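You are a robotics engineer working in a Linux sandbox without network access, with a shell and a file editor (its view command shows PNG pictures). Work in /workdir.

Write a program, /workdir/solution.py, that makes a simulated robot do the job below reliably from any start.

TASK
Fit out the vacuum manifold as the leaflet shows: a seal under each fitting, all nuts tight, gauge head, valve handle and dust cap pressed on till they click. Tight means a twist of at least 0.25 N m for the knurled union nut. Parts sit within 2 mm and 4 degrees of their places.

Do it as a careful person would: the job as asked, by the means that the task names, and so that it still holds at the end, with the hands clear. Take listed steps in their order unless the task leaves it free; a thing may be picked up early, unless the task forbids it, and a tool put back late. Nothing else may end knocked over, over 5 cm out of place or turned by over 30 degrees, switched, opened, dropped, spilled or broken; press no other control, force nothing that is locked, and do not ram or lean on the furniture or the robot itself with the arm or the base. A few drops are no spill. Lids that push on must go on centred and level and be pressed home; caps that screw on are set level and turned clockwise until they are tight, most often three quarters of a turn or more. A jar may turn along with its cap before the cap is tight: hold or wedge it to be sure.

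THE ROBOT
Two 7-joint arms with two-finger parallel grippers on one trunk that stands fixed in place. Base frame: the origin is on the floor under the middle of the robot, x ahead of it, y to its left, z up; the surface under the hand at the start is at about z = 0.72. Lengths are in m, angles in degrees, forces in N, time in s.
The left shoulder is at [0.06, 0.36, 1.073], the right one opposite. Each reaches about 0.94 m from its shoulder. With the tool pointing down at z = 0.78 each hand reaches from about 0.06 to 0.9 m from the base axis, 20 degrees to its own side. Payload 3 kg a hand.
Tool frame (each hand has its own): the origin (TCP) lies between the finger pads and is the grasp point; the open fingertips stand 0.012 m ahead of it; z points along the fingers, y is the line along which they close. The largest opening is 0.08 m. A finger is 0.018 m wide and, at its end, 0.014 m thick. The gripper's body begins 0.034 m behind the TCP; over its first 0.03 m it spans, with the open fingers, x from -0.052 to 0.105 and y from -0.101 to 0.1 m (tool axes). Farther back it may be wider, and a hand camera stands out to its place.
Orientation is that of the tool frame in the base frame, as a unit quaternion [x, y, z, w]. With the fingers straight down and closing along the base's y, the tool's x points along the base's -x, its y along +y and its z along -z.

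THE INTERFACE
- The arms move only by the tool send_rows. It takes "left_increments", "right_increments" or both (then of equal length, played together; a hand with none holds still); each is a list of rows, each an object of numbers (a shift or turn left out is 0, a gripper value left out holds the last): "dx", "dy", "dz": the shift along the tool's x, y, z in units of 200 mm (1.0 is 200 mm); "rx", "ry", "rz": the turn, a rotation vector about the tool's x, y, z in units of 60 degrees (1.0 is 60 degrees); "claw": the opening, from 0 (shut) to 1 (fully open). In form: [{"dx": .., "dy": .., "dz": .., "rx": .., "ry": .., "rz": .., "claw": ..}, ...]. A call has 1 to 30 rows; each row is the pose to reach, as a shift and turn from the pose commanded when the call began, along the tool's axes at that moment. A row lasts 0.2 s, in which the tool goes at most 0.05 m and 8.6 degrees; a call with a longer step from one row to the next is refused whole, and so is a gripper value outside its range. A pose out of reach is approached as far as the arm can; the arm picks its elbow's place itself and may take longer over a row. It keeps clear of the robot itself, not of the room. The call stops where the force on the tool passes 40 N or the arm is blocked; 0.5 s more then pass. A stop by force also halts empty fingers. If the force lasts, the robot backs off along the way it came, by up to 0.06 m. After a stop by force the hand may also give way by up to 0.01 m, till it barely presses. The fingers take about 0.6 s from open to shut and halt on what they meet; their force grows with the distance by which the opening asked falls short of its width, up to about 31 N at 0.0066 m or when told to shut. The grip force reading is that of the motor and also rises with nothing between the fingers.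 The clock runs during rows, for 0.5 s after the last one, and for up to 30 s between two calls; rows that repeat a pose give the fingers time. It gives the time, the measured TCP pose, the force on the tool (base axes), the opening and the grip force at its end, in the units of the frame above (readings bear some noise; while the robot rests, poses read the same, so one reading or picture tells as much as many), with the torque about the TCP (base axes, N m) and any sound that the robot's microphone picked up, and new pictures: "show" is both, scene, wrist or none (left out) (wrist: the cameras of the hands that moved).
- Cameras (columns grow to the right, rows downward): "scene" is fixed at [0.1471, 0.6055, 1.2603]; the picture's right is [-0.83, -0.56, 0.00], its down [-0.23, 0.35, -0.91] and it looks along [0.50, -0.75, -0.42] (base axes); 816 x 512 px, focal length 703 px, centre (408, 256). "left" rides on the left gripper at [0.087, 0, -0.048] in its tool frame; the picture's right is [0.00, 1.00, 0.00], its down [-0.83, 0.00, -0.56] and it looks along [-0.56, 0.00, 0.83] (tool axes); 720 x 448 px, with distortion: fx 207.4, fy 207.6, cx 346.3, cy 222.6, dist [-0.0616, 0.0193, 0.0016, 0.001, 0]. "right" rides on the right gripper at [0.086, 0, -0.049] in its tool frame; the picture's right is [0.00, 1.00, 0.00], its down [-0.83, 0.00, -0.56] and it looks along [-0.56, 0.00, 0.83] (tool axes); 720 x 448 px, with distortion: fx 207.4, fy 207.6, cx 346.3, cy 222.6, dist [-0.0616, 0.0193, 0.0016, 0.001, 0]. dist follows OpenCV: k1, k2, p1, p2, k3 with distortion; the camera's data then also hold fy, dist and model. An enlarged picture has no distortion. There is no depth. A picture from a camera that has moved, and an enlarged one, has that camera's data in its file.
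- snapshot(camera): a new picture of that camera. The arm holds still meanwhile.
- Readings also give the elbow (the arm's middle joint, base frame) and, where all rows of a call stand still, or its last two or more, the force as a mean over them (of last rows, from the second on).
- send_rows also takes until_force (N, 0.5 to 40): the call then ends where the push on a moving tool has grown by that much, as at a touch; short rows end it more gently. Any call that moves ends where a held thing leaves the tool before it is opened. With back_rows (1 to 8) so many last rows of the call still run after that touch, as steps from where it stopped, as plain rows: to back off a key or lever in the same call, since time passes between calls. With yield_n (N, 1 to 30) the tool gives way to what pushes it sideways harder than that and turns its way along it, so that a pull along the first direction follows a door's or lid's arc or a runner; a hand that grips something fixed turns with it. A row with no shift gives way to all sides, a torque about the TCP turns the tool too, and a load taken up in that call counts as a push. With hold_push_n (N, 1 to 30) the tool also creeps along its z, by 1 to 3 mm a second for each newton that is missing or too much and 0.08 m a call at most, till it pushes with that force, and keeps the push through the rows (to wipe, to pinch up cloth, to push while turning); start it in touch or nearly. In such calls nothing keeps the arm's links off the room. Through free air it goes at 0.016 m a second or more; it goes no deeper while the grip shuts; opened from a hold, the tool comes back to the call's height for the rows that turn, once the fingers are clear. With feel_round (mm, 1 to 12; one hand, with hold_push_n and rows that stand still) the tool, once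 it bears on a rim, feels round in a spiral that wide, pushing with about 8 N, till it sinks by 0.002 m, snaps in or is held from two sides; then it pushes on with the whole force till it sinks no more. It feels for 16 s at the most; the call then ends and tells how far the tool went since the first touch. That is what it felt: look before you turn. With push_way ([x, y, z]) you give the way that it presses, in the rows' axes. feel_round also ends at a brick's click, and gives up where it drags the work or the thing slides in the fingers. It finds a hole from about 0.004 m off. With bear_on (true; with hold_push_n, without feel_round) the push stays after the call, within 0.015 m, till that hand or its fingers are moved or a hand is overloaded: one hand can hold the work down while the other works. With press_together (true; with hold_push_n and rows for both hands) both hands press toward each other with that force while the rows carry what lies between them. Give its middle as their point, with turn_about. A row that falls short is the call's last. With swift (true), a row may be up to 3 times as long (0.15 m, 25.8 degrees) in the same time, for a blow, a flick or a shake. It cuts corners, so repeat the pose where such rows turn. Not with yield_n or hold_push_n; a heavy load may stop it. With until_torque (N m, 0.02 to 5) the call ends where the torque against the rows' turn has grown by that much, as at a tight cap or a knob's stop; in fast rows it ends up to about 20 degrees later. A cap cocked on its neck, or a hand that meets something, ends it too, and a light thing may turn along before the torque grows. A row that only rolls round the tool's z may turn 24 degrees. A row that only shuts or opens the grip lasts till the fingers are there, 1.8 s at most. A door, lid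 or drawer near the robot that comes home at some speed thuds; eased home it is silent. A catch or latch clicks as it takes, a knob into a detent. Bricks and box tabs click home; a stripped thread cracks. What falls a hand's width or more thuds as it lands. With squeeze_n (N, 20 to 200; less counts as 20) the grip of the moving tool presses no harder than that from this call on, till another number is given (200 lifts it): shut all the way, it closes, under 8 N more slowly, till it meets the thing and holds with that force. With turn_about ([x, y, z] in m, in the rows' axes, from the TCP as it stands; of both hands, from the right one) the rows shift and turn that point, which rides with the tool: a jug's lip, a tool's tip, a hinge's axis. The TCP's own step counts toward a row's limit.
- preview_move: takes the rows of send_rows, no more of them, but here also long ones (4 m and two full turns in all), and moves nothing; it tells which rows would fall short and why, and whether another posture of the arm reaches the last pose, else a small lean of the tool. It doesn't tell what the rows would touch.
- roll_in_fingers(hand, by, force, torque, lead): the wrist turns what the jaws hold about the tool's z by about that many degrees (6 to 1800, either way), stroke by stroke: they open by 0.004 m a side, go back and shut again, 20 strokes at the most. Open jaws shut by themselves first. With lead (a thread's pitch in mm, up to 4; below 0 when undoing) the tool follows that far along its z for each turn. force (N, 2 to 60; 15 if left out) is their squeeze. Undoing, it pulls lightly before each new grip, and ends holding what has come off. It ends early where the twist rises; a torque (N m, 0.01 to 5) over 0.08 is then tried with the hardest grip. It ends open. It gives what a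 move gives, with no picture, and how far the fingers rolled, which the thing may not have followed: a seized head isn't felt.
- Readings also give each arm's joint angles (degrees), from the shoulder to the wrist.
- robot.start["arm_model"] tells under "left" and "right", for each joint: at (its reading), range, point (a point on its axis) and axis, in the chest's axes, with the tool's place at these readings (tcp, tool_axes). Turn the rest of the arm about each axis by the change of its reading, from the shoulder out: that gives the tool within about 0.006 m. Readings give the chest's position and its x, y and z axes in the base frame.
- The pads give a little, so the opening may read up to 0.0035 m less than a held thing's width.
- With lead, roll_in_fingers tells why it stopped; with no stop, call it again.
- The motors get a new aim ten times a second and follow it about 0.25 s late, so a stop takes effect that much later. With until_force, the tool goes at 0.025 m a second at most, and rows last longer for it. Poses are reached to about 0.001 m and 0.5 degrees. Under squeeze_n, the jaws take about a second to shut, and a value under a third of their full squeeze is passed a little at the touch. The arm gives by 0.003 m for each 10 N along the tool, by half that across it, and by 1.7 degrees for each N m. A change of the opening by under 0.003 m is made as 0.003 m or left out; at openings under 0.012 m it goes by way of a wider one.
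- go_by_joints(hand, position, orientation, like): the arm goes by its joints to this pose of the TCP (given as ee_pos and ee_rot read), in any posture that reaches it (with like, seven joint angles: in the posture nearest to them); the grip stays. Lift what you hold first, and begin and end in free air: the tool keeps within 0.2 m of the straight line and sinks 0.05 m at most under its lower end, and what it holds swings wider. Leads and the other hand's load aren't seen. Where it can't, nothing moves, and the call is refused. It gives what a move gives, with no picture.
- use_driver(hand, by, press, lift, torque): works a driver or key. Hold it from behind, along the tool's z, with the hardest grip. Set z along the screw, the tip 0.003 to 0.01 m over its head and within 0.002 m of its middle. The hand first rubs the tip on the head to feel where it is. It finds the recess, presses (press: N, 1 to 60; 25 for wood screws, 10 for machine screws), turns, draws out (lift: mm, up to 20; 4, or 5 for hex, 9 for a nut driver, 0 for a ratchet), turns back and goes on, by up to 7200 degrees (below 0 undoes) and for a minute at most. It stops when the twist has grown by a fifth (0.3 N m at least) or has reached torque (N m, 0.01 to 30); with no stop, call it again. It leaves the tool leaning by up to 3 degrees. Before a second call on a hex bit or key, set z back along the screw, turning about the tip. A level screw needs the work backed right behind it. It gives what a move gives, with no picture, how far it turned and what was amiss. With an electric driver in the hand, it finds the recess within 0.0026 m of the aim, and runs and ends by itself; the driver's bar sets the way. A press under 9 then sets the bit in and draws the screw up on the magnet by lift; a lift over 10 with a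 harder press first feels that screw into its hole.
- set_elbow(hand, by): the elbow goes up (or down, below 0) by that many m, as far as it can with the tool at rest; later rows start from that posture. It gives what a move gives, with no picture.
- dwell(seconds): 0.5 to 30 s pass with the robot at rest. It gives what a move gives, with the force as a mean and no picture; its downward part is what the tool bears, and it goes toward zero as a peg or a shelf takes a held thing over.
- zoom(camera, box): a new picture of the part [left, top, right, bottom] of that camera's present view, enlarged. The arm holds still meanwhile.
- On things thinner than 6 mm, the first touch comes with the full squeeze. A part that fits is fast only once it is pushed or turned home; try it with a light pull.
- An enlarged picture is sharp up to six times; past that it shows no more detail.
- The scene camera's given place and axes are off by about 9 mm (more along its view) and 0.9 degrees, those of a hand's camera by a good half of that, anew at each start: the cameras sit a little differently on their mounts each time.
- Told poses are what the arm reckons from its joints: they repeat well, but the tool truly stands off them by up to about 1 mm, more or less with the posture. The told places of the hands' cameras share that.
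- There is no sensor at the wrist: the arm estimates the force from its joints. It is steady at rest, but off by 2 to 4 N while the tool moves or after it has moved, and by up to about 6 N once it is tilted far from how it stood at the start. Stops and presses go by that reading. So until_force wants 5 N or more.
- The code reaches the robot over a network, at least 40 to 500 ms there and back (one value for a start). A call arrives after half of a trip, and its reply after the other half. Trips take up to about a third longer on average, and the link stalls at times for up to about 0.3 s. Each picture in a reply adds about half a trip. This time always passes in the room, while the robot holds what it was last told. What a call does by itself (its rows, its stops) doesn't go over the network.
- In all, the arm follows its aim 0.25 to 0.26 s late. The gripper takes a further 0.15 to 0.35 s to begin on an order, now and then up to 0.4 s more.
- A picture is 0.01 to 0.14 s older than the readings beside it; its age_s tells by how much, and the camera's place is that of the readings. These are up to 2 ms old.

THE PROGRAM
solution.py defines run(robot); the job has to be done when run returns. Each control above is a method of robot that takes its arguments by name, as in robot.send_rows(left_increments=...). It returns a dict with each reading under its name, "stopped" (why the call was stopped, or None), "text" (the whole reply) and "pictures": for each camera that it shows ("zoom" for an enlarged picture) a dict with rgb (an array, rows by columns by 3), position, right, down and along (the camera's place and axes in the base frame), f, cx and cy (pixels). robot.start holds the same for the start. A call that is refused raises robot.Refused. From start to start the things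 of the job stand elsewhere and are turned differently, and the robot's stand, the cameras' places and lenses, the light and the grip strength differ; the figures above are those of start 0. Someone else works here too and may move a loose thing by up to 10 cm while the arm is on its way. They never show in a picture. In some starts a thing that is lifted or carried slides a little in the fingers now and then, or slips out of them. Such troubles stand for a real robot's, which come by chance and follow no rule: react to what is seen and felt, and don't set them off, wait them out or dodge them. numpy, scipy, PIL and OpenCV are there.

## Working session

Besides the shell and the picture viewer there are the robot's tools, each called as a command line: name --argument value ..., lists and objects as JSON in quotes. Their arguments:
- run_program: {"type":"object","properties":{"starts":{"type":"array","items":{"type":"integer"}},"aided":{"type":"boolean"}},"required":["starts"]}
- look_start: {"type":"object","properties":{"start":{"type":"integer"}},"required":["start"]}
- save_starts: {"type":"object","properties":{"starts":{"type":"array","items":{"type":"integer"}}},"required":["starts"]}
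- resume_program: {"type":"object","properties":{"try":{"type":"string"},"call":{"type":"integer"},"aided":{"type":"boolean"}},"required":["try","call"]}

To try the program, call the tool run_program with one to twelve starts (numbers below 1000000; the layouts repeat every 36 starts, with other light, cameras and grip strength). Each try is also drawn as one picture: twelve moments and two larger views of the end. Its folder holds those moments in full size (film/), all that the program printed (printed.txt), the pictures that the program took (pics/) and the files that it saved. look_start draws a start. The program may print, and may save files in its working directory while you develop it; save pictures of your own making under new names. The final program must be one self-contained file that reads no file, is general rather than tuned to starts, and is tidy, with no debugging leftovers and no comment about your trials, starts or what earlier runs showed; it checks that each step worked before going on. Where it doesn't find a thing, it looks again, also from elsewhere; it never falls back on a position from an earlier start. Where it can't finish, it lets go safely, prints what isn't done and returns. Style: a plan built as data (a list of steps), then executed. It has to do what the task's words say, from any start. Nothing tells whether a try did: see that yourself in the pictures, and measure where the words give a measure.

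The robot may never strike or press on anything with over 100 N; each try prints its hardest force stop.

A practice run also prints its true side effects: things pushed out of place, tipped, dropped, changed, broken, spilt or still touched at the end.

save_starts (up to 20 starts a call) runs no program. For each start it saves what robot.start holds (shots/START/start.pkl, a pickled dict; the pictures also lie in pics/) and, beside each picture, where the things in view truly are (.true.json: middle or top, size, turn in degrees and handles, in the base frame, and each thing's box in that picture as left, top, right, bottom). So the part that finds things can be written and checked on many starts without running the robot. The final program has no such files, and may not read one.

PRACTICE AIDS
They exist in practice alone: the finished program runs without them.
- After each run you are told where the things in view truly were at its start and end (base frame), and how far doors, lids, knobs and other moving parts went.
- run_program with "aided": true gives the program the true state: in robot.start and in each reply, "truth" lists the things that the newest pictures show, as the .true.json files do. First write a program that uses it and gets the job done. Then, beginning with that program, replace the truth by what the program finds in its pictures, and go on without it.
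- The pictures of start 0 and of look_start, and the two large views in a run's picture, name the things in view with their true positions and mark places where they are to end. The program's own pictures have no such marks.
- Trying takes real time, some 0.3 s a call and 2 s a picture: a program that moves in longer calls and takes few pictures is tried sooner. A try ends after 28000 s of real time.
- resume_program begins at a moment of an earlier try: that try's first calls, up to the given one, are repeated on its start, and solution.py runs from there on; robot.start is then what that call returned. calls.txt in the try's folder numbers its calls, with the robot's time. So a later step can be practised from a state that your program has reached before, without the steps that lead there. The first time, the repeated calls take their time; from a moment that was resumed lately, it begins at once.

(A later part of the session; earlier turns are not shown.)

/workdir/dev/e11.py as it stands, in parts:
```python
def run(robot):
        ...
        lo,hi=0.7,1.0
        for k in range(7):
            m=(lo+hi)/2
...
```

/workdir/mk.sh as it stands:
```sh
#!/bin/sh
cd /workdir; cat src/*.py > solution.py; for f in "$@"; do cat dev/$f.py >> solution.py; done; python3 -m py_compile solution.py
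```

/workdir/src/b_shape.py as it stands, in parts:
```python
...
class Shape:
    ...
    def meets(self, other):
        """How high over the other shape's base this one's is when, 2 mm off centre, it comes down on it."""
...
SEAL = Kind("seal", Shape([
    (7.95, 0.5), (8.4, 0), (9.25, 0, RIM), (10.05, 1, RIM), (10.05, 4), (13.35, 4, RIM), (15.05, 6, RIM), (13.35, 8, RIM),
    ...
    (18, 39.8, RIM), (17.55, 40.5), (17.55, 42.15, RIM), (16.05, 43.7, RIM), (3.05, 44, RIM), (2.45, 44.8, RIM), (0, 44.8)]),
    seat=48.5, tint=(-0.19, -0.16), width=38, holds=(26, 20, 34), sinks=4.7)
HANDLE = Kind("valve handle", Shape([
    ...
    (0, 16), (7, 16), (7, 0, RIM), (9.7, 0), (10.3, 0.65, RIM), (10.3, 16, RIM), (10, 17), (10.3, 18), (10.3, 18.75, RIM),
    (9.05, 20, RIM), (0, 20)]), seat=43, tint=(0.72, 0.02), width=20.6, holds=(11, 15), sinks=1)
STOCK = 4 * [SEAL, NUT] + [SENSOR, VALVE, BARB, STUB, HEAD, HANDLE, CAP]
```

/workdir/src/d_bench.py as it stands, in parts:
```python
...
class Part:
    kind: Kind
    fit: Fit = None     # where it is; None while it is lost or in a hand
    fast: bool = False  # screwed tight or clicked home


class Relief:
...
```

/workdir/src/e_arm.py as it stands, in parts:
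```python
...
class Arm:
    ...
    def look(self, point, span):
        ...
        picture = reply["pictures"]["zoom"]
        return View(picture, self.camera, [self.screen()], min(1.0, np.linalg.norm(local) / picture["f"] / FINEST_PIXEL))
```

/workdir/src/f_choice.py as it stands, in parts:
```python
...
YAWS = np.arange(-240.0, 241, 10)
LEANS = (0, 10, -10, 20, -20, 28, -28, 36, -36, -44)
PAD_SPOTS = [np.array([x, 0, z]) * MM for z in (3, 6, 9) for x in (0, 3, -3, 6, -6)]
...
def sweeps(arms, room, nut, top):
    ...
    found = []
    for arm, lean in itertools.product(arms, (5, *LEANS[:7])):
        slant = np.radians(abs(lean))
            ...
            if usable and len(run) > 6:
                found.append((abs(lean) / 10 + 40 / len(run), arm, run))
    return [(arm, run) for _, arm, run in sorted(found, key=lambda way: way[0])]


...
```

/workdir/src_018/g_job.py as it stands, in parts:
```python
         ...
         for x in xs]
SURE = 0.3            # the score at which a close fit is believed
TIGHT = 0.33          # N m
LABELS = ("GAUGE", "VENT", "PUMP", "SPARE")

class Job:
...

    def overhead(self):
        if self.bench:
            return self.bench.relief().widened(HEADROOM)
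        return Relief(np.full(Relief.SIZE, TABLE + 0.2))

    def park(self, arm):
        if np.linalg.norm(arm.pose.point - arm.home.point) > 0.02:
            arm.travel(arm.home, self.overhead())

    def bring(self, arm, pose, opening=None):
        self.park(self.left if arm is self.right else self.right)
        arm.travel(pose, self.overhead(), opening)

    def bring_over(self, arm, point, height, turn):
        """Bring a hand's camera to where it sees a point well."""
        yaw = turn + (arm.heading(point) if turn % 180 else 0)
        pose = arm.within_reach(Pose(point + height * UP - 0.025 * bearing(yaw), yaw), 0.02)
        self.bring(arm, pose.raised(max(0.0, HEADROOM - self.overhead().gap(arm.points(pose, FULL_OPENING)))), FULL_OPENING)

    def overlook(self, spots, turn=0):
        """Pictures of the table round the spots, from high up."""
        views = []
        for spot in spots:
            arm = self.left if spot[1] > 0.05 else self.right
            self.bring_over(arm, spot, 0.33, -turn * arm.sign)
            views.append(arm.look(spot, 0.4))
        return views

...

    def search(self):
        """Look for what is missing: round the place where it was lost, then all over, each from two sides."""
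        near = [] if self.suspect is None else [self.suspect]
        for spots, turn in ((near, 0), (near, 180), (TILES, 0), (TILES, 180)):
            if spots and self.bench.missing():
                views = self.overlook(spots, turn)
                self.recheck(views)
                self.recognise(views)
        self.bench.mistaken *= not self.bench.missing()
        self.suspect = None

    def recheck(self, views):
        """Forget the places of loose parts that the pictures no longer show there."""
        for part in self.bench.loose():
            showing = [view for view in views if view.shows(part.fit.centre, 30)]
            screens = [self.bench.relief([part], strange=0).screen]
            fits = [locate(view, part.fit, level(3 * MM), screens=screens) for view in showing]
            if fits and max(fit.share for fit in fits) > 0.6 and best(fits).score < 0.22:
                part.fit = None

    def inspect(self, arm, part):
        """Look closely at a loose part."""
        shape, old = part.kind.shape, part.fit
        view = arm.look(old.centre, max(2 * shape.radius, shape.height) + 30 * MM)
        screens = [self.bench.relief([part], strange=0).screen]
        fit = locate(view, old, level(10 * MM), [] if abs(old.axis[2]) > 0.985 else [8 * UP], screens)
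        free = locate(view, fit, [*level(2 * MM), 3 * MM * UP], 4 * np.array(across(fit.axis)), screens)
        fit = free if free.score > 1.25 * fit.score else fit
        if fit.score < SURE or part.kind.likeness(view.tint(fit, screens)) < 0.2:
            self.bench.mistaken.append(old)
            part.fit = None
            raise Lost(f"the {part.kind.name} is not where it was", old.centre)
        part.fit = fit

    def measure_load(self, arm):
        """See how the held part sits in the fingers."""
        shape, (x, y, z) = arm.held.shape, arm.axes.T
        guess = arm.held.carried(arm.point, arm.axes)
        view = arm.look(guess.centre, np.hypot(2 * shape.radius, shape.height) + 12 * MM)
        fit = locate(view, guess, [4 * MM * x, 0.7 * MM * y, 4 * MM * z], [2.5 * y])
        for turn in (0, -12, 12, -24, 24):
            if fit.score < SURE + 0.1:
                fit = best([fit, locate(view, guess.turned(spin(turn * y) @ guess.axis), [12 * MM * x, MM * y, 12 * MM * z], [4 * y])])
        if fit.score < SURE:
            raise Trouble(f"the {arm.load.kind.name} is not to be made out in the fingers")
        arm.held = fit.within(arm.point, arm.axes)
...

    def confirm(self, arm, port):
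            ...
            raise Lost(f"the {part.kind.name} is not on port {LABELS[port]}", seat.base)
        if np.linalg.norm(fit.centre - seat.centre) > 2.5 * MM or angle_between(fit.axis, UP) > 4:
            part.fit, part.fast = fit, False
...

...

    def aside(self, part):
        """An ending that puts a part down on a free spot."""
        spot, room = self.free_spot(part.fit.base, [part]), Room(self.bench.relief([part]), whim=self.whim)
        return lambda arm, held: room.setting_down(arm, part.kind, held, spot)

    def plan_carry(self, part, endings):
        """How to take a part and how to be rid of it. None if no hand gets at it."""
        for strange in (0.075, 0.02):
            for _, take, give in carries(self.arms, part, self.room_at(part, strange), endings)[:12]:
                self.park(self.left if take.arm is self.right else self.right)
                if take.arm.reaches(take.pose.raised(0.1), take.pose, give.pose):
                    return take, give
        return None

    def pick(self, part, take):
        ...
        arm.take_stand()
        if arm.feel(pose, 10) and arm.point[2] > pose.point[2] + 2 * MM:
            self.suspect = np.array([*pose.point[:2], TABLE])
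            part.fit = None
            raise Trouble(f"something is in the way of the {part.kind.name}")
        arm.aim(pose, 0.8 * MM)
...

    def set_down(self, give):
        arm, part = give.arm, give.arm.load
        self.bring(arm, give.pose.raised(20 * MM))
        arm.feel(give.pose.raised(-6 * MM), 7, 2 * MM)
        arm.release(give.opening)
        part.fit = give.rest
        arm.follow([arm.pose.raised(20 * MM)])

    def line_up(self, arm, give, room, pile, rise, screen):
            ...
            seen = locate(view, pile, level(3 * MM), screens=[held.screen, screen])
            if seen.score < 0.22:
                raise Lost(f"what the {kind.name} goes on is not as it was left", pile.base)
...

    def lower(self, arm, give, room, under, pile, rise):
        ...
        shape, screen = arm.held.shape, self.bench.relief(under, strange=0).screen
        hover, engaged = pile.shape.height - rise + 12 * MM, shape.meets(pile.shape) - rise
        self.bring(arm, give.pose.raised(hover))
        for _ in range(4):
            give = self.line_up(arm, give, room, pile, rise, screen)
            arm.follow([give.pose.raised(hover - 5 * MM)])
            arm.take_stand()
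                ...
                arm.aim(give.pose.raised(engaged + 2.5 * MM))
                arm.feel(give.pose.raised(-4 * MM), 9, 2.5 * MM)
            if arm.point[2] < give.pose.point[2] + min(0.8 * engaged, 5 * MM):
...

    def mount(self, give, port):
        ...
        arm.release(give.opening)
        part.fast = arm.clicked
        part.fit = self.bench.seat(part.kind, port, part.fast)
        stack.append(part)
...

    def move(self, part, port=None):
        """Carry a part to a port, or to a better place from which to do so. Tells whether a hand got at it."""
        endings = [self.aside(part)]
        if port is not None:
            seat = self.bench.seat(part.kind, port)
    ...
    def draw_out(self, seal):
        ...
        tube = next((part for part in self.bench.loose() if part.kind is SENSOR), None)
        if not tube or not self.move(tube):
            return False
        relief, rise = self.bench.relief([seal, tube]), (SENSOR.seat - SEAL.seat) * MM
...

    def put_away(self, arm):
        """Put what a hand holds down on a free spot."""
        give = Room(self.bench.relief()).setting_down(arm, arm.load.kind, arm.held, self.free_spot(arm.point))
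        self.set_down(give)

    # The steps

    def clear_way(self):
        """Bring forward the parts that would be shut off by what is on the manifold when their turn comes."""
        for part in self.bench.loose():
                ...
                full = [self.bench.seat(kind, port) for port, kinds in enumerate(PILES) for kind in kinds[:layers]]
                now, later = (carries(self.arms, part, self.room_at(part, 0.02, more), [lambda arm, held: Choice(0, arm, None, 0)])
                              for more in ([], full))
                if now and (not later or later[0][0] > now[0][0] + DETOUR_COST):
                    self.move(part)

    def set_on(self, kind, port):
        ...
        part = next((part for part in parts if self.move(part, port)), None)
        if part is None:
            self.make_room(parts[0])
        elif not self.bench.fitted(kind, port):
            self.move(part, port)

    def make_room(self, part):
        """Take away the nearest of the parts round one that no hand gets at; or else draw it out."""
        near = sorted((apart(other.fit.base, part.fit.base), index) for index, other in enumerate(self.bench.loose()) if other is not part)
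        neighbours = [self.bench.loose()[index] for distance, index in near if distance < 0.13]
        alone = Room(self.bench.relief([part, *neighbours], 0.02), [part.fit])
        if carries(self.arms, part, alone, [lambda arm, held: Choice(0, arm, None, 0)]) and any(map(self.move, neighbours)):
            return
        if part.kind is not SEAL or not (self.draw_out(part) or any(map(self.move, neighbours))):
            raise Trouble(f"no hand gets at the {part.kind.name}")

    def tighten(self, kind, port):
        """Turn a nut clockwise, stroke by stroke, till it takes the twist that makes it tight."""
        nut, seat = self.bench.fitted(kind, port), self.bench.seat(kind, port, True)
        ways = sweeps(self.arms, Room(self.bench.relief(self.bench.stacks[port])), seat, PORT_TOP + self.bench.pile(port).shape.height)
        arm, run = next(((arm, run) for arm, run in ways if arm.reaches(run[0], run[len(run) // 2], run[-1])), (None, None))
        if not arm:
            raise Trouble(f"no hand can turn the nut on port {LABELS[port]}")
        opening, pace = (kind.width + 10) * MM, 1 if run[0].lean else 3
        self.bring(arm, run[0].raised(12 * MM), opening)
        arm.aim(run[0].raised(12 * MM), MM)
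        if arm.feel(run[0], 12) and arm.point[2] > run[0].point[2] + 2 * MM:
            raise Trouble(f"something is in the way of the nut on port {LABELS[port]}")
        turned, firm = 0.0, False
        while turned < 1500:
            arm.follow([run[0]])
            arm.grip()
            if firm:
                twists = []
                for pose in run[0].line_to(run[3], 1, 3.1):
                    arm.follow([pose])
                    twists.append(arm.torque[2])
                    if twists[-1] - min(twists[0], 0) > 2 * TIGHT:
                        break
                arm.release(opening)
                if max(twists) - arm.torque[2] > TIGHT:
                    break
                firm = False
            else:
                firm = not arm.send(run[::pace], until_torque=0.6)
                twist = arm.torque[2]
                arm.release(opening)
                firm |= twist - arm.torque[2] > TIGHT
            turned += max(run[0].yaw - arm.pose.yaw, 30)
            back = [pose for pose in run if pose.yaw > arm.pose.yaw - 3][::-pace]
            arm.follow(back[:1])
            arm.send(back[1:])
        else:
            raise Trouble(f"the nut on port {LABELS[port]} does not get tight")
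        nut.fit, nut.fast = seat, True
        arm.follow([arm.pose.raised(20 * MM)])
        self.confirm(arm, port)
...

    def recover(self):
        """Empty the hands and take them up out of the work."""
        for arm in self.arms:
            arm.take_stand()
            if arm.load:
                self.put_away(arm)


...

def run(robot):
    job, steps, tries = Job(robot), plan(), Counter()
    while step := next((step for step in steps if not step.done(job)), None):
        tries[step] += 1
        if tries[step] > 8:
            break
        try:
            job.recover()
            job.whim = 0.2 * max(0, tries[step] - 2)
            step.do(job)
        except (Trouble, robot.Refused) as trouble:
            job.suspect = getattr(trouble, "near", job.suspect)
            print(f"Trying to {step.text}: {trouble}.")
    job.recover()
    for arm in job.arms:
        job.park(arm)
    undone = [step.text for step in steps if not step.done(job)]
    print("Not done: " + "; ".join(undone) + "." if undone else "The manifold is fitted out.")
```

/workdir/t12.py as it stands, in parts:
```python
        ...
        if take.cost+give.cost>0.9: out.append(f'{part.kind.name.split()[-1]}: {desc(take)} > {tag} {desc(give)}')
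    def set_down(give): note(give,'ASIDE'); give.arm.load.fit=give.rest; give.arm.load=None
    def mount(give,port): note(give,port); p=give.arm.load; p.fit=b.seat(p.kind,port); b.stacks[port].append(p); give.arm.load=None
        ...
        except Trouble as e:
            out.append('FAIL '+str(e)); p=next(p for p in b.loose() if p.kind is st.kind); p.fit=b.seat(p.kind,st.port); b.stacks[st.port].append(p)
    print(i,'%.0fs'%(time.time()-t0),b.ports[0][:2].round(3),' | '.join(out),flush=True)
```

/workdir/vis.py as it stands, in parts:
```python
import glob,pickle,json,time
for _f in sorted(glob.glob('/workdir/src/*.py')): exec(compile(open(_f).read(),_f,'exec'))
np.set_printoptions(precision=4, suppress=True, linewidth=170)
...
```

```bash
cd /workdir && cat > ed.py <<'E'
def sub(f,a,b,n=1):
    s=open(f).read(); assert s.count(a)>=1,(f,a); assert n==0 or s.count(a)==n,(f,a,s.count(a)); open(f,'w').write(s.replace(a,b))
def between(f,start,end,new):
    s=open(f).read(); i=s.index(start); j=s.index(end,i+1) if end else len(s); open(f,'w').write(s[:i]+new+s[j:])
A,B,C,D,EA,F,G=['/workdir/src/'+n+'.py' for n in 'a_head b_shape c_view d_bench e_arm f_choice g_job'.split()]
E
python3 - <<'E'
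from ed import *
sub(B,'seat=48.5, tint=(-0.19, -0.16), width=38, holds=(26, 20, 34), sinks=4.7)','seat=49.3, tint=(-0.19, -0.16), width=38, holds=(26, 20, 34), sinks=5.5)')
sub(B,'seat=43, tint=(0.72','seat=42.8, tint=(0.72')
sub(D,'''    fit: Fit = None     # where it is; None while it is lost or in a hand
    fast: bool = False  # screwed tight or clicked home
''','''    fit: Fit = None      # where it is; None while it is lost or in a hand
    fast: bool = False   # screwed tight or clicked home
    turned: float = 0.0  # degrees, since it was set on
''')
sub(G,'''SURE = 0.3            # the score at which a close fit is believed
TIGHT = 0.33          # N m
''','''TALLEST = 55 * MM  # of the loose parts
TIGHT = 0.33       # N m; what the task asks, and a margin
RUN_DOWN = 800     # degrees that a nut turns at least before it can be tight
''')
between(G,'    def overhead(self):','    def overlook(','''    def overhead(self):
        """What to keep above on the way: all that is known, and any loose part that may have been put elsewhere."""
        known = self.bench.relief().widened(HEADROOM).heights if self.bench else np.full(Relief.SIZE, TABLE + 0.2)
        return Relief(np.maximum(known, TABLE + TALLEST))

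    def park(self, arm):
        if np.linalg.norm(arm.pose.point - arm.home.point) > 0.02:
            arm.travel(arm.home, self.overhead())

    def approach(self, arm, pose, opening=None):
        self.park(self.left if arm is self.right else self.right)
        arm.travel(pose, self.overhead(), opening)

    def bring(self, arm, pose, opening=None):
        self.approach(arm, pose, opening)
        if np.linalg.norm(arm.point - pose.point) > 15 * MM:
            raise Trouble(f"the {arm.side} arm falls short")

    def bring_over(self, arm, point, height, turn):
        """Bring a hand's camera to where it sees a point well."""
        yaw = turn + (arm.heading(point) if turn % 180 else 0)
        pose = arm.within_reach(Pose(point + height * UP - 0.025 * bearing(yaw), yaw), 0.02)
        self.approach(arm, pose.raised(max(0.0, HEADROOM - self.overhead().gap(arm.points(pose, FULL_OPENING)))), FULL_OPENING)

''')
sub(G,'''    def overlook(self, spots, turn=0):
        """Pictures of the table round the spots, from high up."""''','''    def overlook(self, spots, turn=0, height=0.33):
        """Pictures of the table round the spots, from high up."""''')
sub(G,'''            self.bring_over(arm, spot, 0.33, -turn * arm.sign)
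            views.append(arm.look(spot, 0.4))''','''            self.bring_over(arm, spot, height, -turn * arm.sign)
            views.append(arm.look(spot, height + 0.07))''')
between(G,'    def search(self):','    def inspect(','''    def search(self):
        """Look for what is missing: round the place where it was lost, then all over, each from two sides."""
        near = [] if self.suspect is None else [self.suspect]
        for port, stack in enumerate(self.bench.stacks):
            if near and not stack[-1].fast and apart(stack[0].fit.base, self.suspect) < 0.06:
                self.bring_over(self.right, stack[-1].fit.base, stack[-1].fit.shape.height + 0.05, 0)
                self.confirm(self.right, port)
        for spots, turn in ((near, 0), (near, 180), (TILES, 0), (TILES, 180)):
            if spots and self.bench.missing():
                views = self.overlook(spots, turn)
                self.recheck(views)
                self.recognise(views)
        if self.bench.missing():
            self.bench.mistaken.clear()
        self.suspect = None

    def recheck(self, views):
        """Forget the places of loose parts that the pictures no longer show there. Gives those places."""
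        left = []
        for part in self.bench.loose():
            showing = [view for view in views if view.shows(part.fit.centre, 30)]
            screens = showing and [self.bench.relief([part], strange=0).screen]
            fits = [locate(view, part.fit, level(4 * MM), screens=screens) for view in showing]
            if fits and max(fit.share for fit in fits) > 0.6 and best(fits).score < 0.75 * part.kind.sure:
                left.append(part.fit.base)
                part.fit = None
        return left

    def glance(self, part):
        """See from above whether a part and those round it are still in their places, and find those that are not."""
        views = self.overlook([np.array([*part.fit.base[:2], TABLE])], height=0.24)
        left = self.recheck(views)
        if left:
            self.recognise(views)
            self.suspect = np.array([*left[0][:2], TABLE])
            self.search()
        if not part.fit:
            raise Trouble(f"the {part.kind.name} is gone")

''')
sub(G,'if fit.score < SURE or part','if fit.score < part.kind.sure or part')
sub(G,'if fit.score < SURE + 0.1:','if fit.score < 1.3 * arm.load.kind.sure:')
sub(G,'''        if fit.score < SURE:
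            raise Trouble(f"the {arm.load''','''        if fit.score < 0.85 * arm.load.kind.sure:
            raise Trouble(f"the {arm.load''')
sub(G,'''        if fit.score < SURE:
            part.fit, part.fast = None, False''','''        if fit.score < part.kind.sure:
            part.fit, part.fast = None, False''')
sub(G,'if np.linalg.norm(fit.centre - seat.centre) > 2.5 * MM or angle_between(fit.axis, UP) > 4:',
 'if apart(fit.centre, seat.centre) > 4 * MM or abs(fit.centre[2] - seat.centre[2]) > 2.5 * MM or angle_between(fit.axis, UP) > 4:')
sub(G,'''        return lambda arm, held: room.setting_down(arm, part.kind, held, spot)''','''        may_lie = part.fit.axis[2] < 0.7
        return lambda arm, held: room.setting_down(arm, part.kind, held, spot, may_lie)''')
sub(G,'''        if arm.feel(pose, 10) and arm.point[2] > pose.point[2] + 2 * MM:
            self.suspect = np.array([*pose.point[:2], TABLE])
            part.fit = None
            raise Trouble''','''        arm.feel(pose, 10)
        if arm.point[2] > pose.point[2] + 2.5 * MM:
            raise Trouble''')
sub(G,'self.bring(arm, give.pose.raised(20 * MM))\n        arm.feel(give.pose.raised(-6 * MM), 7, 2 * MM)','self.bring(arm, give.pose.raised(25 * MM))\n        arm.feel(give.pose.raised(-6 * MM), 7, 2 * MM)')
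sub(G,'if seen.score < 0.22:','if seen.score < 0.18:')
sub(G,'''        hover, engaged = pile.shape.height - rise + 12 * MM, shape.meets(pile.shape) - rise
        self.bring(arm, give.pose.raised(hover))
        for _ in range(4):
            give = self.line_up(arm, give, room, pile, rise, screen)
''','''        hover = pile.shape.height - rise + 12 * MM
        self.bring(arm, give.pose.raised(hover))
        for _ in range(4):
            give = self.line_up(arm, give, room, pile, rise, screen)
            engaged = shape.meets(pile.shape) - rise - give.short
''')
sub(G,'arm.feel(give.pose.raised(-4 * MM), 9, 2.5 * MM)','arm.feel(give.pose.raised(0 if give.short else -4 * MM), 9, 2.5 * MM)')
sub(G,'        part.fast = arm.clicked\n','        part.fast, part.turned = arm.clicked, 0.0\n')
sub(G,'''        endings = [self.aside(part)]
''','''        self.glance(part)
        endings = [self.aside(part)]
''')
between(G,'    def put_away(self, arm):','    # The steps','''    def put_away(self, arm):
        """Put what a hand holds down on a free spot."""
        spot = self.free_spot(arm.point)
        give = Room(self.bench.relief()).setting_down(arm, arm.load.kind, arm.held, spot, True)
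        self.set_down(give or Choice(0, arm, Pose(spot + 25 * MM * UP), FULL_OPENING))
        if not give:
            self.suspect = spot

''')
between(G,'    def tighten(self','    def recover(','''    def tighten(self, kind, port):
        """Turn a nut clockwise, stroke by stroke, till it takes the twist that makes it tight."""
        nut, seat = self.bench.fitted(kind, port), self.bench.seat(kind, port, True)
        room = Room(self.bench.relief(self.bench.stacks[port]), whim=self.whim)
        ways = sweeps(self.arms, room, seat, PORT_TOP + self.bench.pile(port).shape.height)
        arm, run = next(((arm, run) for arm, run in ways if arm.reaches(run[0], run[len(run) // 2], run[-1])), (None, None))
        if not arm:
            raise Trouble(f"no hand can turn the nut on port {LABELS[port]}")
        wrench = Wrench(arm, run, (kind.width + 10) * MM)
        self.bring(arm, run[0].raised(12 * MM), wrench.opening)
        arm.aim(run[0].raised(12 * MM), MM)
        arm.feel(run[0], 12)
        if arm.point[2] > run[0].point[2] + 3 * MM:
            raise Trouble(f"something is in the way of the nut on port {LABELS[port]}")
        limit, proofs = nut.turned + 2 * RUN_DOWN, 0
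        while not nut.fast and nut.turned < limit:
            firm, turned = wrench.stroke()
            nut.turned += max(turned, 30)
            proofs = proofs + 1 if (firm or nut.turned > 1.4 * RUN_DOWN) and wrench.strain() > TIGHT else 0
            nut.fast = proofs >= (1 if nut.turned > RUN_DOWN else 3)
        nut.fit = seat
        arm.follow([arm.pose.raised(20 * MM)])
        self.confirm(arm, port)
        if not nut.fast:
            raise Trouble(f"the nut on port {LABELS[port]} does not get tight")

    def press(self, kind, port):
        """Press a top down with the shut fingertips till it clicks."""
        part = self.bench.fitted(kind, port)
        room, choices = self.room_on(port, []), []
        for arm, lean in itertools.product(self.arms, LEANS[:7]):
            axis = UP @ Pose(UP, 0, lean).axes
            held = Fit(kind.shape, np.array([9 * np.sign(lean), 0, 12]) * MM - (kind.shape.height + 3 * MM) * axis, axis)
            choices.append(room.pose_for(arm, held, part.fit.centre, lean, 0.0))
        push = cheapest(choices)
        if not push:
            raise Trouble(f"no hand can press the {kind.name}")
        arm = push.arm
        self.bring(arm, push.pose.raised(10 * MM), 0.0)
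        arm.aim(push.pose, MM)
        arm.clicked = False
        arm.feel(push.pose.raised(-0.036), 37 if self.whim else 33, 1.3 * MM)
        if arm.clicked:
            part.fit, part.fast = self.bench.seat(kind, port, True), True
        arm.follow([push.pose.raised(20 * MM)], 0.05)
        if not part.fast:
            self.confirm(arm, port)
            raise Trouble(f"the {kind.name} did not click")

''')
sub(F,'found.append((abs(lean) / 10 + 40 / len(run), arm, run))','found.append((abs(lean) / 10 + 40 / len(run) + room.whim * room.dice.random(), arm, run))')
sub(EA,'''        return View(picture, self.camera, [self.screen()], min(1.0, np.linalg.norm(local) / picture["f"] / FINEST_PIXEL))
''','''        return View(picture, self.camera, [self.screen()], min(1.0, np.linalg.norm(local) / picture["f"] / FINEST_PIXEL))


@dataclass
class Wrench:
    """A hand that stands open round a nut, with the run of poses through which it can turn it."""
    arm: Arm
    run: list
    opening: float

    @property
    def pace(self):
        return 1 if self.run[0].lean else 3

    def take_hold(self):
        back = [pose for pose in self.run if pose.yaw > self.arm.pose.yaw - 3][::-self.pace]
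        self.arm.follow(back[:1])
        self.arm.send(back[1:])
        self.arm.follow(self.run[:1])
        self.arm.grip()

    def let_go(self, twist):
        """Open the fingers. Gives how much of the twist was the nut's."""
        self.arm.release(self.opening)
        return twist - self.arm.torque[2]

    def stroke(self):
        """Turn through the run. Tells whether the nut felt firm, and how far the hand turned."""
        self.take_hold()
        stopped = not self.arm.send(self.run[::self.pace], until_torque=0.6)
        return self.let_go(self.arm.torque[2]) > TIGHT or stopped, self.run[0].yaw - self.arm.pose.yaw

    def strain(self):
        """Turn on in small steps. Gives the most twist that the nut took."""
        self.take_hold()
        twists = []
        for pose in self.run[0].line_to(self.run[3], 1, 3.1):
            self.arm.follow([pose])
            twists.append(self.arm.torque[2])
            if twists[-1] - min(twists[0], 0) > 2 * TIGHT:
                break
        return self.let_go(max(twists))
''')
between(G,'def run(robot):',None,'''def run(robot):
    job, steps, tries = Job(robot), plan(), Counter()

    def attempt(text, *actions):
        try:
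            for action in actions:
                action(job)
        except (Trouble, robot.Refused) as trouble:
            job.suspect = getattr(trouble, "near", job.suspect)
            print(f"Trying to {text}: {trouble}.")

    while (step := next((step for step in steps if not step.done(job)), None)) and tries[step] < 10:
        job.whim = 0.2 * max(0, tries[step] - 1)
        tries[step] += 1
        attempt(step.text, Job.recover, step.do)
    for _ in range(2):
        attempt("take the hands clear", Job.recover, Job.retire)
    undone = [step.text for step in steps if not step.done(job)]
    print("Not done: " + "; ".join(undone) + "." if undone else "The manifold is fitted out.")
''')
sub(G,'''        """Empty the hands and take them up out of the work."""
        for arm in self.arms:
            arm.take_stand()
            if arm.load:
                self.put_away(arm)
''','''        """Empty the hands."""
        for arm in self.arms:
            arm.take_stand()
            if arm.load:
                self.put_away(arm)

    def retire(self):
        for arm in self.arms:
            self.park(arm)
''')
E
./mk.sh trace; sed -i 's/^Job.park=.*/Job.park=Job.glance=lambda s,a: None/' t12.py; (timeout 500 python3 t12.py 8 22 17 > v/o1.txt 2>&1 &  timeout 500 python3 t12.py 34 31 21 > v/o2.txt 2>&1; wait); cat v/o1.txt v/o2.txt
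```

```text
8 127s [ 0.825 -0.033] seal: l y0 l0 c0.1 > ASIDE l y0 l0 c1.5 | seal: r y0 l10 c0.4 > 0 r y20 l10 c0.9 | tube: r y0 l0 c0.0 > ASIDE r y0 l0 c1.5 | tube: r y0 l28 c1.1 > ON SEAL r y0 l28 c3.1 | drag [   0. -270.    1.] | tube: r y0 l28 c1.1 > ASIDE r y0 l28 c2.6 | seal: r y-10 l20 c1.1 > 3 r y10 l20 c0.8 | tube: r y0 l10 c0.4 > 0 r y20 l10 c0.8 | barb: l y0 l0 c0.0 > ASIDE l y0 l0 c1.5 | nut: r y0 l0 c0.0 > ASIDE r y0 l0 c1.5 | nut: r y0 l0 c0.0 > ASIDE r y0 l0 c1.5 | nut: r y0 l0 c0.0 > ASIDE r y0 l0 c1.5 | nut: r y0 l0 c0.0 > ASIDE r y0 l0 c1.5 | nut: r y0 l0 c0.0 > ASIDE r y0 l0 c1.5 | nut: r y0 l0 c0.0 > ASIDE r y0 l0 c1.5 | nut: r y0 l0 c0.0 > ASIDE r y0 l0 c1.5 | nut: r y0 l0 c0.0 > ASIDE r y0 l0 c1.5 | FAIL 4 moves | T0 l l28 0..-72 | T1 r l5 96..36 | head: r y0 l10 c0.4 > 0 r y20 l10 c0.7 | cap: l y0 l0 c0.0 > ASIDE l y0 l0 c1.5
22 40s [ 0.675 -0.033] nut: r y30 l0 c0.1 > ASIDE r y0 l0 c1.5 | stub: r y0 l0 c0.0 > ASIDE r y0 l0 c1.5 | seal: r y180 l-44 c3.8 > ASIDE r y70 l-44 c4.9
17 24s [ 0.775 -0.032] seal: r y0 l0 c1.9 > ASIDE r y0 l0 c1.5 | seal: l y-40 l10 c0.5 > 0 l y-20 l10 c0.4 | nut: r y0 l20 c0.9 > 2 r y10 l20 c0.8 | handle: l y0 l0 c0.0 > ASIDE l y0 l0 c1.5
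34 105s [ 0.825 -0.033] head: r y0 l28 c1.9 > ASIDE r y30 l28 c2.7 | seal: l y0 l0 c0.0 > ASIDE l y0 l0 c1.5 | seal: r y0 l10 c0.4 > 0 r y20 l10 c0.9 | seal: l y0 l0 c0.0 > ASIDE l y0 l0 c1.5 | tube: r y0 l10 c0.4 > 0 r y20 l10 c0.8 | nut: l y0 l0 c0.0 > ASIDE l y0 l0 c1.5 | nut: l y0 l0 c0.0 > ASIDE l y0 l0 c1.5 | nut: l y0 l0 c0.0 > ASIDE l y0 l0 c1.5 | nut: l y0 l0 c0.0 > ASIDE l y0 l0 c1.5 | nut: l y0 l0 c0.0 > ASIDE l y0 l0 c1.5 | nut: l y0 l0 c0.0 > ASIDE l y0 l0 c1.5 | nut: l y0 l0 c0.0 > ASIDE l y0 l0 c1.5 | nut: l y0 l0 c0.0 > ASIDE l y0 l0 c1.5 | FAIL 4 moves | T0 l l28 0..-72 | T1 r l5 96..36 | nut: r y-10 l20 c1.3 > 3 r y20 l20 c0.8 | head: r y0 l10 c0.4 > 0 r y20 l10 c0.7 | handle: l y-40 l20 c1.3 > ASIDE l y0 l20 c2.3
31 83s [ 0.775 -0.032] seal: l y10 l20 c0.8 > 1 l y-30 l20 c1.2 | tube: r y0 l0 c0.0 > ASIDE r y0 l0 c1.5 | FAIL no hand gets at the seal | barb: l y0 l0 c0.0 > ASIDE l y0 l0 c1.5 | handle: l y-70 l20 c0.9 > 1 l y-60 l20 c1.3 | cap: l y-10 l10 c0.6 > ASIDE l y0 l10 c1.9
21 55s [ 0.675 -0.032] seal: r y10 l10 c0.7 > 2 r y20 l10 c0.4 | tube: r y0 l0 c0.0 > ASIDE r y0 l0 c1.5 | tube: l y-50 l36 c1.5 > ON SEAL l y-50 l36 c1.9 | drag [-52.  30.   1.] | tube: l y-50 l36 c1.5 > ASIDE l y0 l30 c3.3 | seal: l y-30 l10 c1.2 > ASIDE l y0 l10 c1.9 | barb: l y0 l10 c0.4 > 2 l y-40 l10 c0.6
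```

```bash
cd /workdir && cat > t17.py <<'E'
from t12 import *
i=int(sys.argv[1]); xy=np.array([float(a) for a in sys.argv[2:4]])
j=make(i); b=j.bench
seal=min(b.loose(),key=lambda p:apart(p.fit.base,xy))
def show(name,relief,kind,centre,helds):
    out=[]
    rs=[relief.widened(m*MM) for m in (0,1.5,3,5)]
    for arm in j.arms:
      for lean in range(-48,41,4):
        for yaw in range(-240,241,5):
          for hold,spot in helds:
            P=Pose(centre,yaw,lean); along=UP@P.axes; held=Fit(kind.shape,spot-hold*MM*along,along)
            pose=Pose(centre-P.axes@held.centre,yaw,lean)
            if arm.slack(pose)<0 or arm.twist(pose)>155: continue
            pts=arm.points(pose,(kind.width+6)*MM); k=0
            while k<4 and rs[k].gap(pts)>(1.5+(0,.75,1.5,2.5)[k]*0)*MM: k+=1
            if k: out.append((k,round(arm.slack(pose)/MM),arm.side[0],yaw,lean,hold,tuple(spot/MM)))
    out.sort(reverse=True); print(name,len(out)); 
    seen=set()
    for o in out:
        if o[2:5] not in seen and len(seen)<14: seen.add(o[2:5]); print('   ',o[:6],[int(v) for v in o[6]])
bare=b.relief([p for p in b.loose()],0.02)
show('grasp',bare,SEAL,seal.fit.centre,[(6,np.array([x,0,z])*MM) for x in (-6,-3,0,3,6) for z in (9,)])
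show('tube',bare,SENSOR,seal.fit.base+(8+27)*MM*UP,[(36,np.array([x,0,9])*MM) for x in (-3,3)])
h=b.relief().heights; im=cv2.applyColorMap(np.clip((h-TABLE)*2500,0,255).astype(np.uint8),cv2.COLORMAP_TURBO)[::-1,::-1]
cv2.imwrite(sys.argv[4],im[150:750,350:1150])
E
(python3 t17.py 31 0.869 -0.115 v/a.png > v/o1.txt & python3 t17.py 22 0.614 -0.291 v/b.png > v/o2.txt; wait); cat v/o1.txt v/o2.txt; python3 -c "
import cv2,numpy as np
cv2.imwrite('v/a.png',np.hstack([cv2.imread('v/a.png'),cv2.imread('v/b.png')]))"
```

```text
Traceback (most recent call last):
  File "/workdir/t17.py", line 4, in <module>
    seal=min(b.loose(),key=lambda p:apart(p.fit.base,xy))
  File "/workdir/t17.py", line 4, in <lambda>
    seal=min(b.loose(),key=lambda p:apart(p.fit.base,xy))
                                    ~~~~~^^^^^^^^^^^^^^^
  File "/workdir/src/a_head.py", line 64, in apart
    return np.linalg.norm((np.asarray(a) - np.asarray(b))[..., :2], axis=-1)
                           ~~~~~~~~~~~~~~^~~~~~~~~~~~~~~
ValueError: operands could not be broadcast together with shapes (3,) (2,) 
Traceback (most recent call last):
  File "/workdir/t17.py", line 4, in <module>
    seal=min(b.loose(),key=lambda p:apart(p.fit.base,xy))
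  File "/workdir/t17.py", line 4, in <lambda>
    seal=min(b.loose(),key=lambda p:apart(p.fit.base,xy))
                                    ~~~~~^^^^^^^^^^^^^^^
  File "/workdir/src/a_head.py", line 64, in apart
    return np.linalg.norm((np.asarray(a) - np.asarray(b))[..., :2], axis=-1)
                           ~~~~~~~~~~~~~~^~~~~~~~~~~~~~~
ValueError: operands could not be broadcast together with shapes (3,) (2,) 
Traceback (most recent call last):
  File "<string>", line 3, in <module>
    cv2.imwrite('v/a.png',np.hstack([cv2.imread('v/a.png'),cv2.imread('v/b.png')]))
                          ~~~~~~~~~^^^^^^^^^^^^^^^^^^^^^^^^^^^^^^^^^^^^^^^^^^^^^^^
ValueError: all the input array dimensions except for the concatenation axis must match exactly, but along dimension 0, the array at index 0 has size 900 and the array at index 1 has size 1120
```

View /workdir/v/a.png

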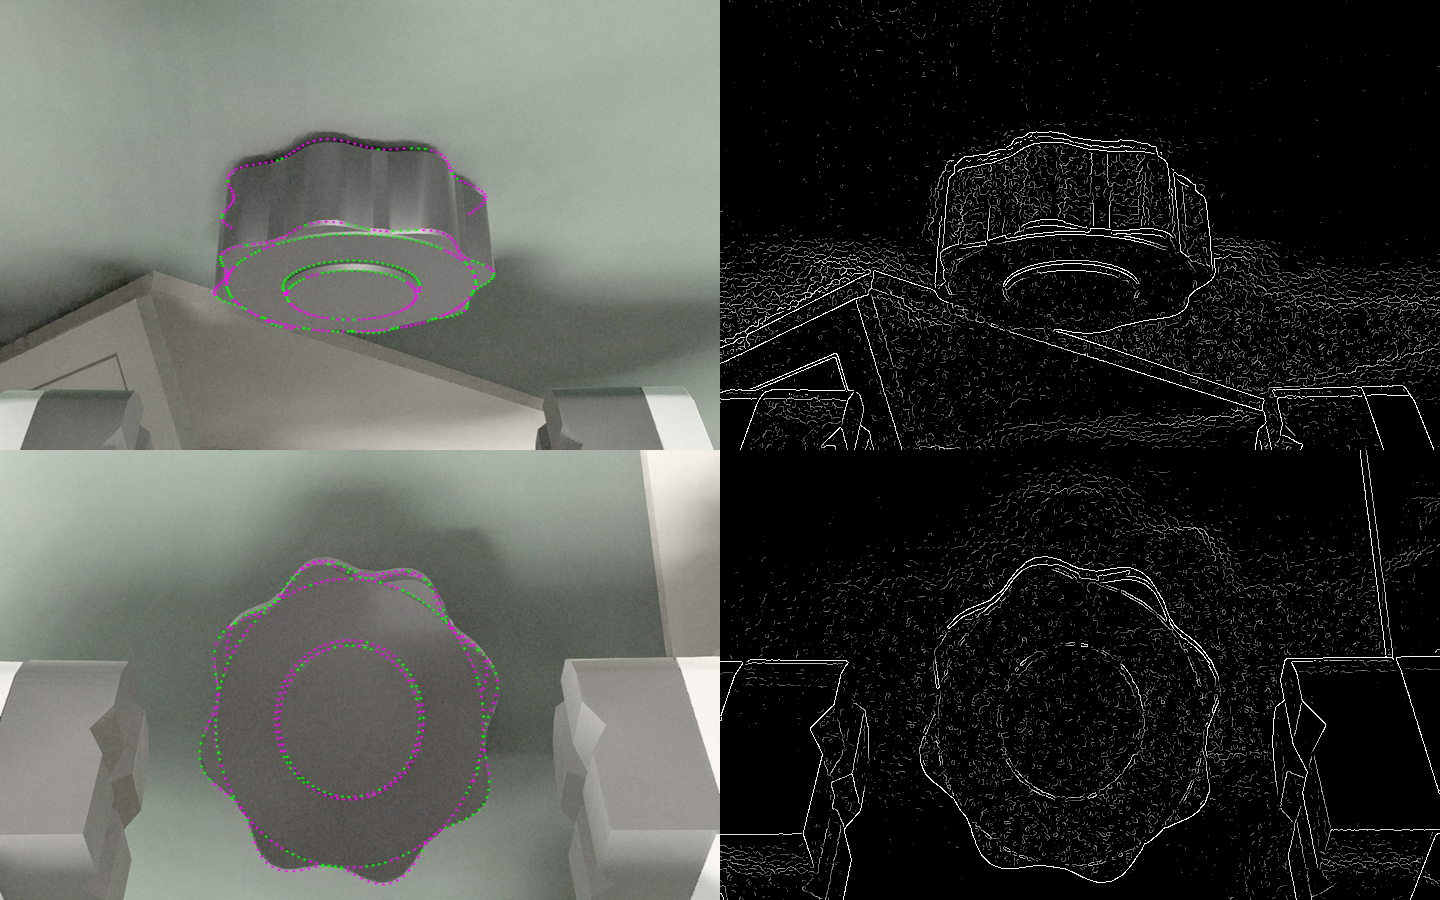

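```bash
cd /workdir && sed -i 's/for a in sys.argv\[2:4\]\])/for a in sys.argv[2:4]]+[0])/; s/im\[150:750,350:1150\]/im[170:650,480:1080]/' t17.py && (python3 t17.py 31 0.869 -0.115 v/a.png > v/o1.txt & python3 t17.py 22 0.614 -0.291 v/b.png > v/o2.txt; wait); cat v/o1.txt v/o2.txt; python3 -c "
import cv2,numpy as np
cv2.imwrite('v/c.png',np.hstack([cv2.imread('v/a.png'),cv2.imread('v/b.png')]))"
```

```text
grasp 3
    (2, 2, 'r', 180, -20, 6) [-6, 0, 9]
    (2, 0, 'r', 175, -20, 6) [-6, 0, 9]
    (1, 3, 'r', 185, -20, 6) [-6, 0, 9]
tube 91
    (4, 29, 'r', 180, -28, 36) [-3, 0, 9]
    (4, 27, 'r', 175, -28, 36) [-3, 0, 9]
    (4, 24, 'r', 200, -24, 36) [-3, 0, 9]
    (4, 24, 'r', 195, -24, 36) [-3, 0, 9]
    (4, 24, 'r', 190, -24, 36) [-3, 0, 9]
    (4, 23, 'r', 185, -24, 36) [-3, 0, 9]
    (4, 21, 'r', 180, -24, 36) [-3, 0, 9]
    (4, 19, 'r', 185, -20, 36) [3, 0, 9]
    (4, 19, 'r', 175, -24, 36) [-3, 0, 9]
    (4, 17, 'r', 180, -20, 36) [3, 0, 9]
    (4, 17, 'r', 170, -24, 36) [-3, 0, 9]
    (4, 15, 'r', 200, -20, 36) [-3, 0, 9]
    (4, 15, 'r', 195, -20, 36) [-3, 0, 9]
    (4, 15, 'r', 175, -20, 36) [3, 0, 9]
grasp 55
    (3, 293, 'r', 180, -36, 6) [-6, 0, 9]
    (3, 293, 'r', 180, -40, 6) [-6, 0, 9]
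    (3, 292, 'r', 180, -44, 6) [-6, 0, 9]
    (3, 289, 'r', 180, -48, 6) [-6, 0, 9]
    (3, 249, 'r', 10, 4, 6) [-6, 0, 9]
    (3, 249, 'r', 5, 4, 6) [-6, 0, 9]
    (3, 224, 'r', 175, 4, 6) [6, 0, 9]
    (3, 210, 'r', 175, 8, 6) [6, 0, 9]
    (3, 4, 'l', -180, -48, 6) [-6, 0, 9]
    (3, 2, 'l', -180, -44, 6) [-6, 0, 9]
    (2, 293, 'r', 185, -36, 6) [-6, 0, 9]
    (2, 293, 'r', 185, -40, 6) [-6, 0, 9]
    (2, 291, 'r', 185, -44, 6) [-6, 0, 9]
    (2, 287, 'r', 185, -48, 6) [-6, 0, 9]
tube 2335
    (4, 316, 'r', 200, -40, 36) [3, 0, 9]
    (4, 316, 'r', 195, -40, 36) [3, 0, 9]
    (4, 316, 'r', 190, -40, 36) [3, 0, 9]
    (4, 316, 'r', 185, -40, 36) [3, 0, 9]
    (4, 316, 'r', 180, -40, 36) [3, 0, 9]
    (4, 316, 'r', 175, -40, 36) [3, 0, 9]
    (4, 316, 'r', 20, 40, 36) [-3, 0, 9]
    (4, 316, 'r', 15, 40, 36) [-3, 0, 9]
    (4, 316, 'r', 10, 40, 36) [-3, 0, 9]
    (4, 316, 'r', 5, 40, 36) [-3, 0, 9]
    (4, 316, 'r', 0, 40, 36) [-3, 0, 9]
    (4, 316, 'r', -5, 40, 36) [-3, 0, 9]
    (4, 315, 'r', 205, -40, 36) [3, 0, 9]
    (4, 315, 'r', 205, -44, 36) [3, 0, 9]
```

```bash
cd /workdir && python3 - <<'E'
from ed import *
sub(F,'LEANS = (0, 10, -10, 20, -20, 28, -28, 36, -36, -44)','LEANS = (0, 5, 10, -10, 20, -20, 28, -28, 36, -36, -44)')
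sub(F,'itertools.product(arms, (5, *LEANS[:7]))','itertools.product(arms, LEANS[:8])')
sub(G,'itertools.product(self.arms, LEANS[:7])','itertools.product(self.arms, LEANS[:8])')
sub(D,'''    turned: float = 0.0  # degrees, since it was set on
''','''    turned: float = 0.0  # degrees, since it was set on
    detours: int = 0     # how often it was put down on the table
''')
between(G,'    def aside(self','    def plan_carry','''    def aside(self, part):
        """An ending that puts a part down on a free spot. It is the dearer the more often that was done."""
        spot, room = self.free_spot(part.fit.base, [part]), Room(self.bench.relief([part]), whim=self.whim)

        def ending(arm, held):
            give = room.setting_down(arm, part.kind, held, spot, part.fit.axis[2] < 0.7)
            return give and replace(give, cost=give.cost + 2 * DETOUR_COST * part.detours)
        return ending

    def cost_of_taking(self, part, room):
        ways = carries(self.arms, part, room, [lambda arm, held: Choice(0, arm, None, 0)])
        return ways[0][0] if ways else np.inf

''')
sub(G,'        part.fit = give.rest\n','        part.fit, part.detours = give.rest, part.detours + 1\n')
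sub(G,'''        if not tube or not self.move(tube):
            return False''','''        if not tube or not (tube.detours or self.move(tube)):
            return False''')
sub(G,'''                now, later = (carries(self.arms, part, self.room_at(part, 0.02, more), [lambda arm, held: Choice(0, arm, None, 0)])
                              for more in ([], full))
                if now and (not later or later[0][0] > now[0][0] + DETOUR_COST):
''','''                now, later = (self.cost_of_taking(part, self.room_at(part, 0.02, more)) for more in ([], full))
                if later > now + DETOUR_COST:
''')
between(G,'    def make_room','    def tighten','''    def make_room(self, part):
        """Take away a neighbour that keeps the hands from a part; or else draw the part out, if it is a seal."""
        near = [other for other in self.bench.loose() if other is not part and apart(other.fit.base, part.fit.base) < 0.2]
        near.sort(key=lambda other: apart(other.fit.base, part.fit.base) + 0.1 * other.detours)

        def free_without(count):
            return self.cost_of_taking(part, Room(self.bench.relief([part, *near[:count]], 0.02), [part.fit])) < np.inf

        if near and free_without(len(near)):
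            count = next(count for count in range(1, len(near) + 1) if free_without(count))
            if any(map(self.move, near[count - 1::-1])):
                return
        if not (part.kind is SEAL and (self.draw_out(part) or any(map(self.move, near)))):
            self.bench.mistaken.append(part.fit)
            place, part.fit = part.fit.base, None
            raise Lost(f"no hand gets at the {part.kind.name}", place)

''')
sub(G,'''        except (Trouble, robot.Refused) as trouble:
            job.suspect = getattr(trouble, "near", job.suspect)
''','''        except (Trouble, robot.Refused) as trouble:
            failures[text] += 1
            job.suspect = getattr(trouble, "near", job.suspect)
''')
sub(G,'job, steps, tries = Job(robot), plan(), Counter()','job, steps, tries, failures = Job(robot), plan(), Counter(), Counter()')
sub(G,'''tries[step] < 10:
        job.whim = 0.2 * max(0, tries[step] - 1)
''','''tries[step] < 12:
        job.whim = 0.2 * max(0, failures[step.text] - 1)
''')
sub(G,'''        self.glance(part)
        endings''','''        if not part.fit or not self.glance(part):
            return False
        endings''')
sub(G,'''        if not part.fit:
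            raise Trouble(f"the {part.kind.name} is gone")
''','''        return bool(part.fit)
''')
sub(G,'"""See from above whether a part and those round it are still in their places, and find those that are not."""','"""Look from above at a part and those round it, and find any that have been moved. Tells whether the part is there."""')
sub(G,'''        if part is None:
            self.make_room(parts[0])
        elif not self.bench.fitted(kind, port):
            self.move(part, port)
''','''        if part is None and parts[0].fit:
            self.make_room(parts[0])
''')
s=open('t12.py').read()
s=s.replace('Job.park=Job.glance=lambda s,a: None','Job.park=Job.glance=lambda s,a: True').replace("give.arm.load.fit=give.rest;","give.arm.load.fit=give.rest; give.arm.load.detours+=1;").replace('range(4)','range(7)').replace("p=next(p for p in b.loose() if p.kind is st.kind)","p=next(p for p in b.missing()+b.loose() if p.kind is st.kind)")
open('t12.py','w').write(s)
E
./mk.sh trace; (timeout 550 python3 t12.py 8 22 17 > v/o1.txt 2>&1 &  timeout 550 python3 t12.py 31 34 21 > v/o2.txt 2>&1; wait); cat v/o1.txt v/o2.txt
```

```text
8 87s [ 0.825 -0.033] seal: l y0 l0 c0.1 > ASIDE l y0 l0 c1.5 | seal: r y0 l10 c0.4 > 0 r y20 l10 c0.9 | tube: r y0 l0 c0.0 > ASIDE r y0 l0 c1.5 | tube: r y0 l28 c1.1 > ON SEAL r y0 l28 c3.1 | drag [   0. -270.    1.] | tube: r y0 l28 c1.1 > ASIDE r y0 l28 c2.6 | seal: r y-10 l20 c1.1 > 3 r y10 l20 c0.8 | tube: r y0 l10 c0.4 > 0 r y20 l10 c0.8 | barb: l y0 l0 c0.0 > ASIDE l y0 l0 c1.5 | nut: r y0 l0 c0.0 > ASIDE r y0 l0 c1.5 | nut: r y0 l10 c0.4 > 0 r y10 l10 c0.8 | T0 l l28 0..-72 | T1 r l5 96..36 | head: r y0 l10 c0.4 > 0 r y20 l10 c0.7 | cap: l y0 l0 c0.0 > ASIDE l y0 l0 c1.5
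22 16s [ 0.675 -0.033] seal: r y0 l5 c1.7 > 2 r y0 l5 c0.2
17 23s [ 0.775 -0.032] seal: r y0 l0 c1.9 > ASIDE r y0 l0 c1.5 | seal: l y-50 l5 c0.3 > 0 l y-20 l5 c0.6 | nut: r y0 l20 c0.9 > 2 r y10 l20 c0.8 | handle: l y0 l0 c0.0 > ASIDE l y0 l0 c1.5
31 124s [ 0.775 -0.032] seal: l y-10 l5 c0.7 > ASIDE l y0 l5 c1.7 | tube: r y0 l0 c0.0 > ASIDE r y0 l0 c1.5 | head: r y-10 l5 c0.3 > ASIDE r y0 l5 c1.7 | tube: r y0 l-20 c0.8 > ON SEAL r y170 l-20 c2.0 | drag [ -16. -119.    1.] | tube: r y0 l-20 c0.8 > ASIDE r y0 l-20 c2.3 | seal: r y160 l-10 c1.3 > 3 r y10 l-10 c0.4 | barb: l y0 l0 c0.0 > ASIDE l y0 l0 c1.5 | handle: l y-70 l20 c0.9 > 1 l y-60 l20 c1.3 | cap: l y-10 l10 c0.6 > ASIDE l y0 l10 c1.9
34 64s [ 0.825 -0.033] head: r y0 l28 c1.9 > ASIDE r y30 l28 c2.7 | seal: l y0 l0 c0.0 > ASIDE l y0 l0 c1.5 | seal: l y0 l0 c0.0 > ASIDE l y0 l0 c1.5 | seal: r y10 l10 c0.4 > 0 r y20 l10 c0.9 | tube: r y0 l10 c0.4 > 0 r y20 l10 c0.8 | nut: l y0 l0 c0.0 > ASIDE l y0 l0 c1.5 | nut: r y0 l10 c0.4 > 0 r y10 l10 c0.8 | T0 l l28 0..-72 | T1 r l5 96..36 | nut: r y-10 l20 c1.3 > 3 r y20 l20 c0.8 | head: r y0 l10 c0.4 > 0 r y20 l10 c0.7 | handle: l y-40 l20 c1.3 > ASIDE l y0 l20 c2.3
21 60s [ 0.675 -0.032] seal: r y10 l5 c0.8 > 2 r y0 l5 c0.2 | tube: r y0 l0 c0.0 > ASIDE r y0 l0 c1.5 | tube: l y-50 l36 c1.5 > ON SEAL l y-50 l36 c1.9 | drag [-52.  30.   1.] | tube: l y-50 l36 c1.5 > ASIDE l y0 l30 c3.3 | seal: l y-30 l10 c1.2 > ASIDE l y0 l10 c1.9 | barb: l y0 l10 c0.4 > 2 l y-40 l10 c0.6
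```

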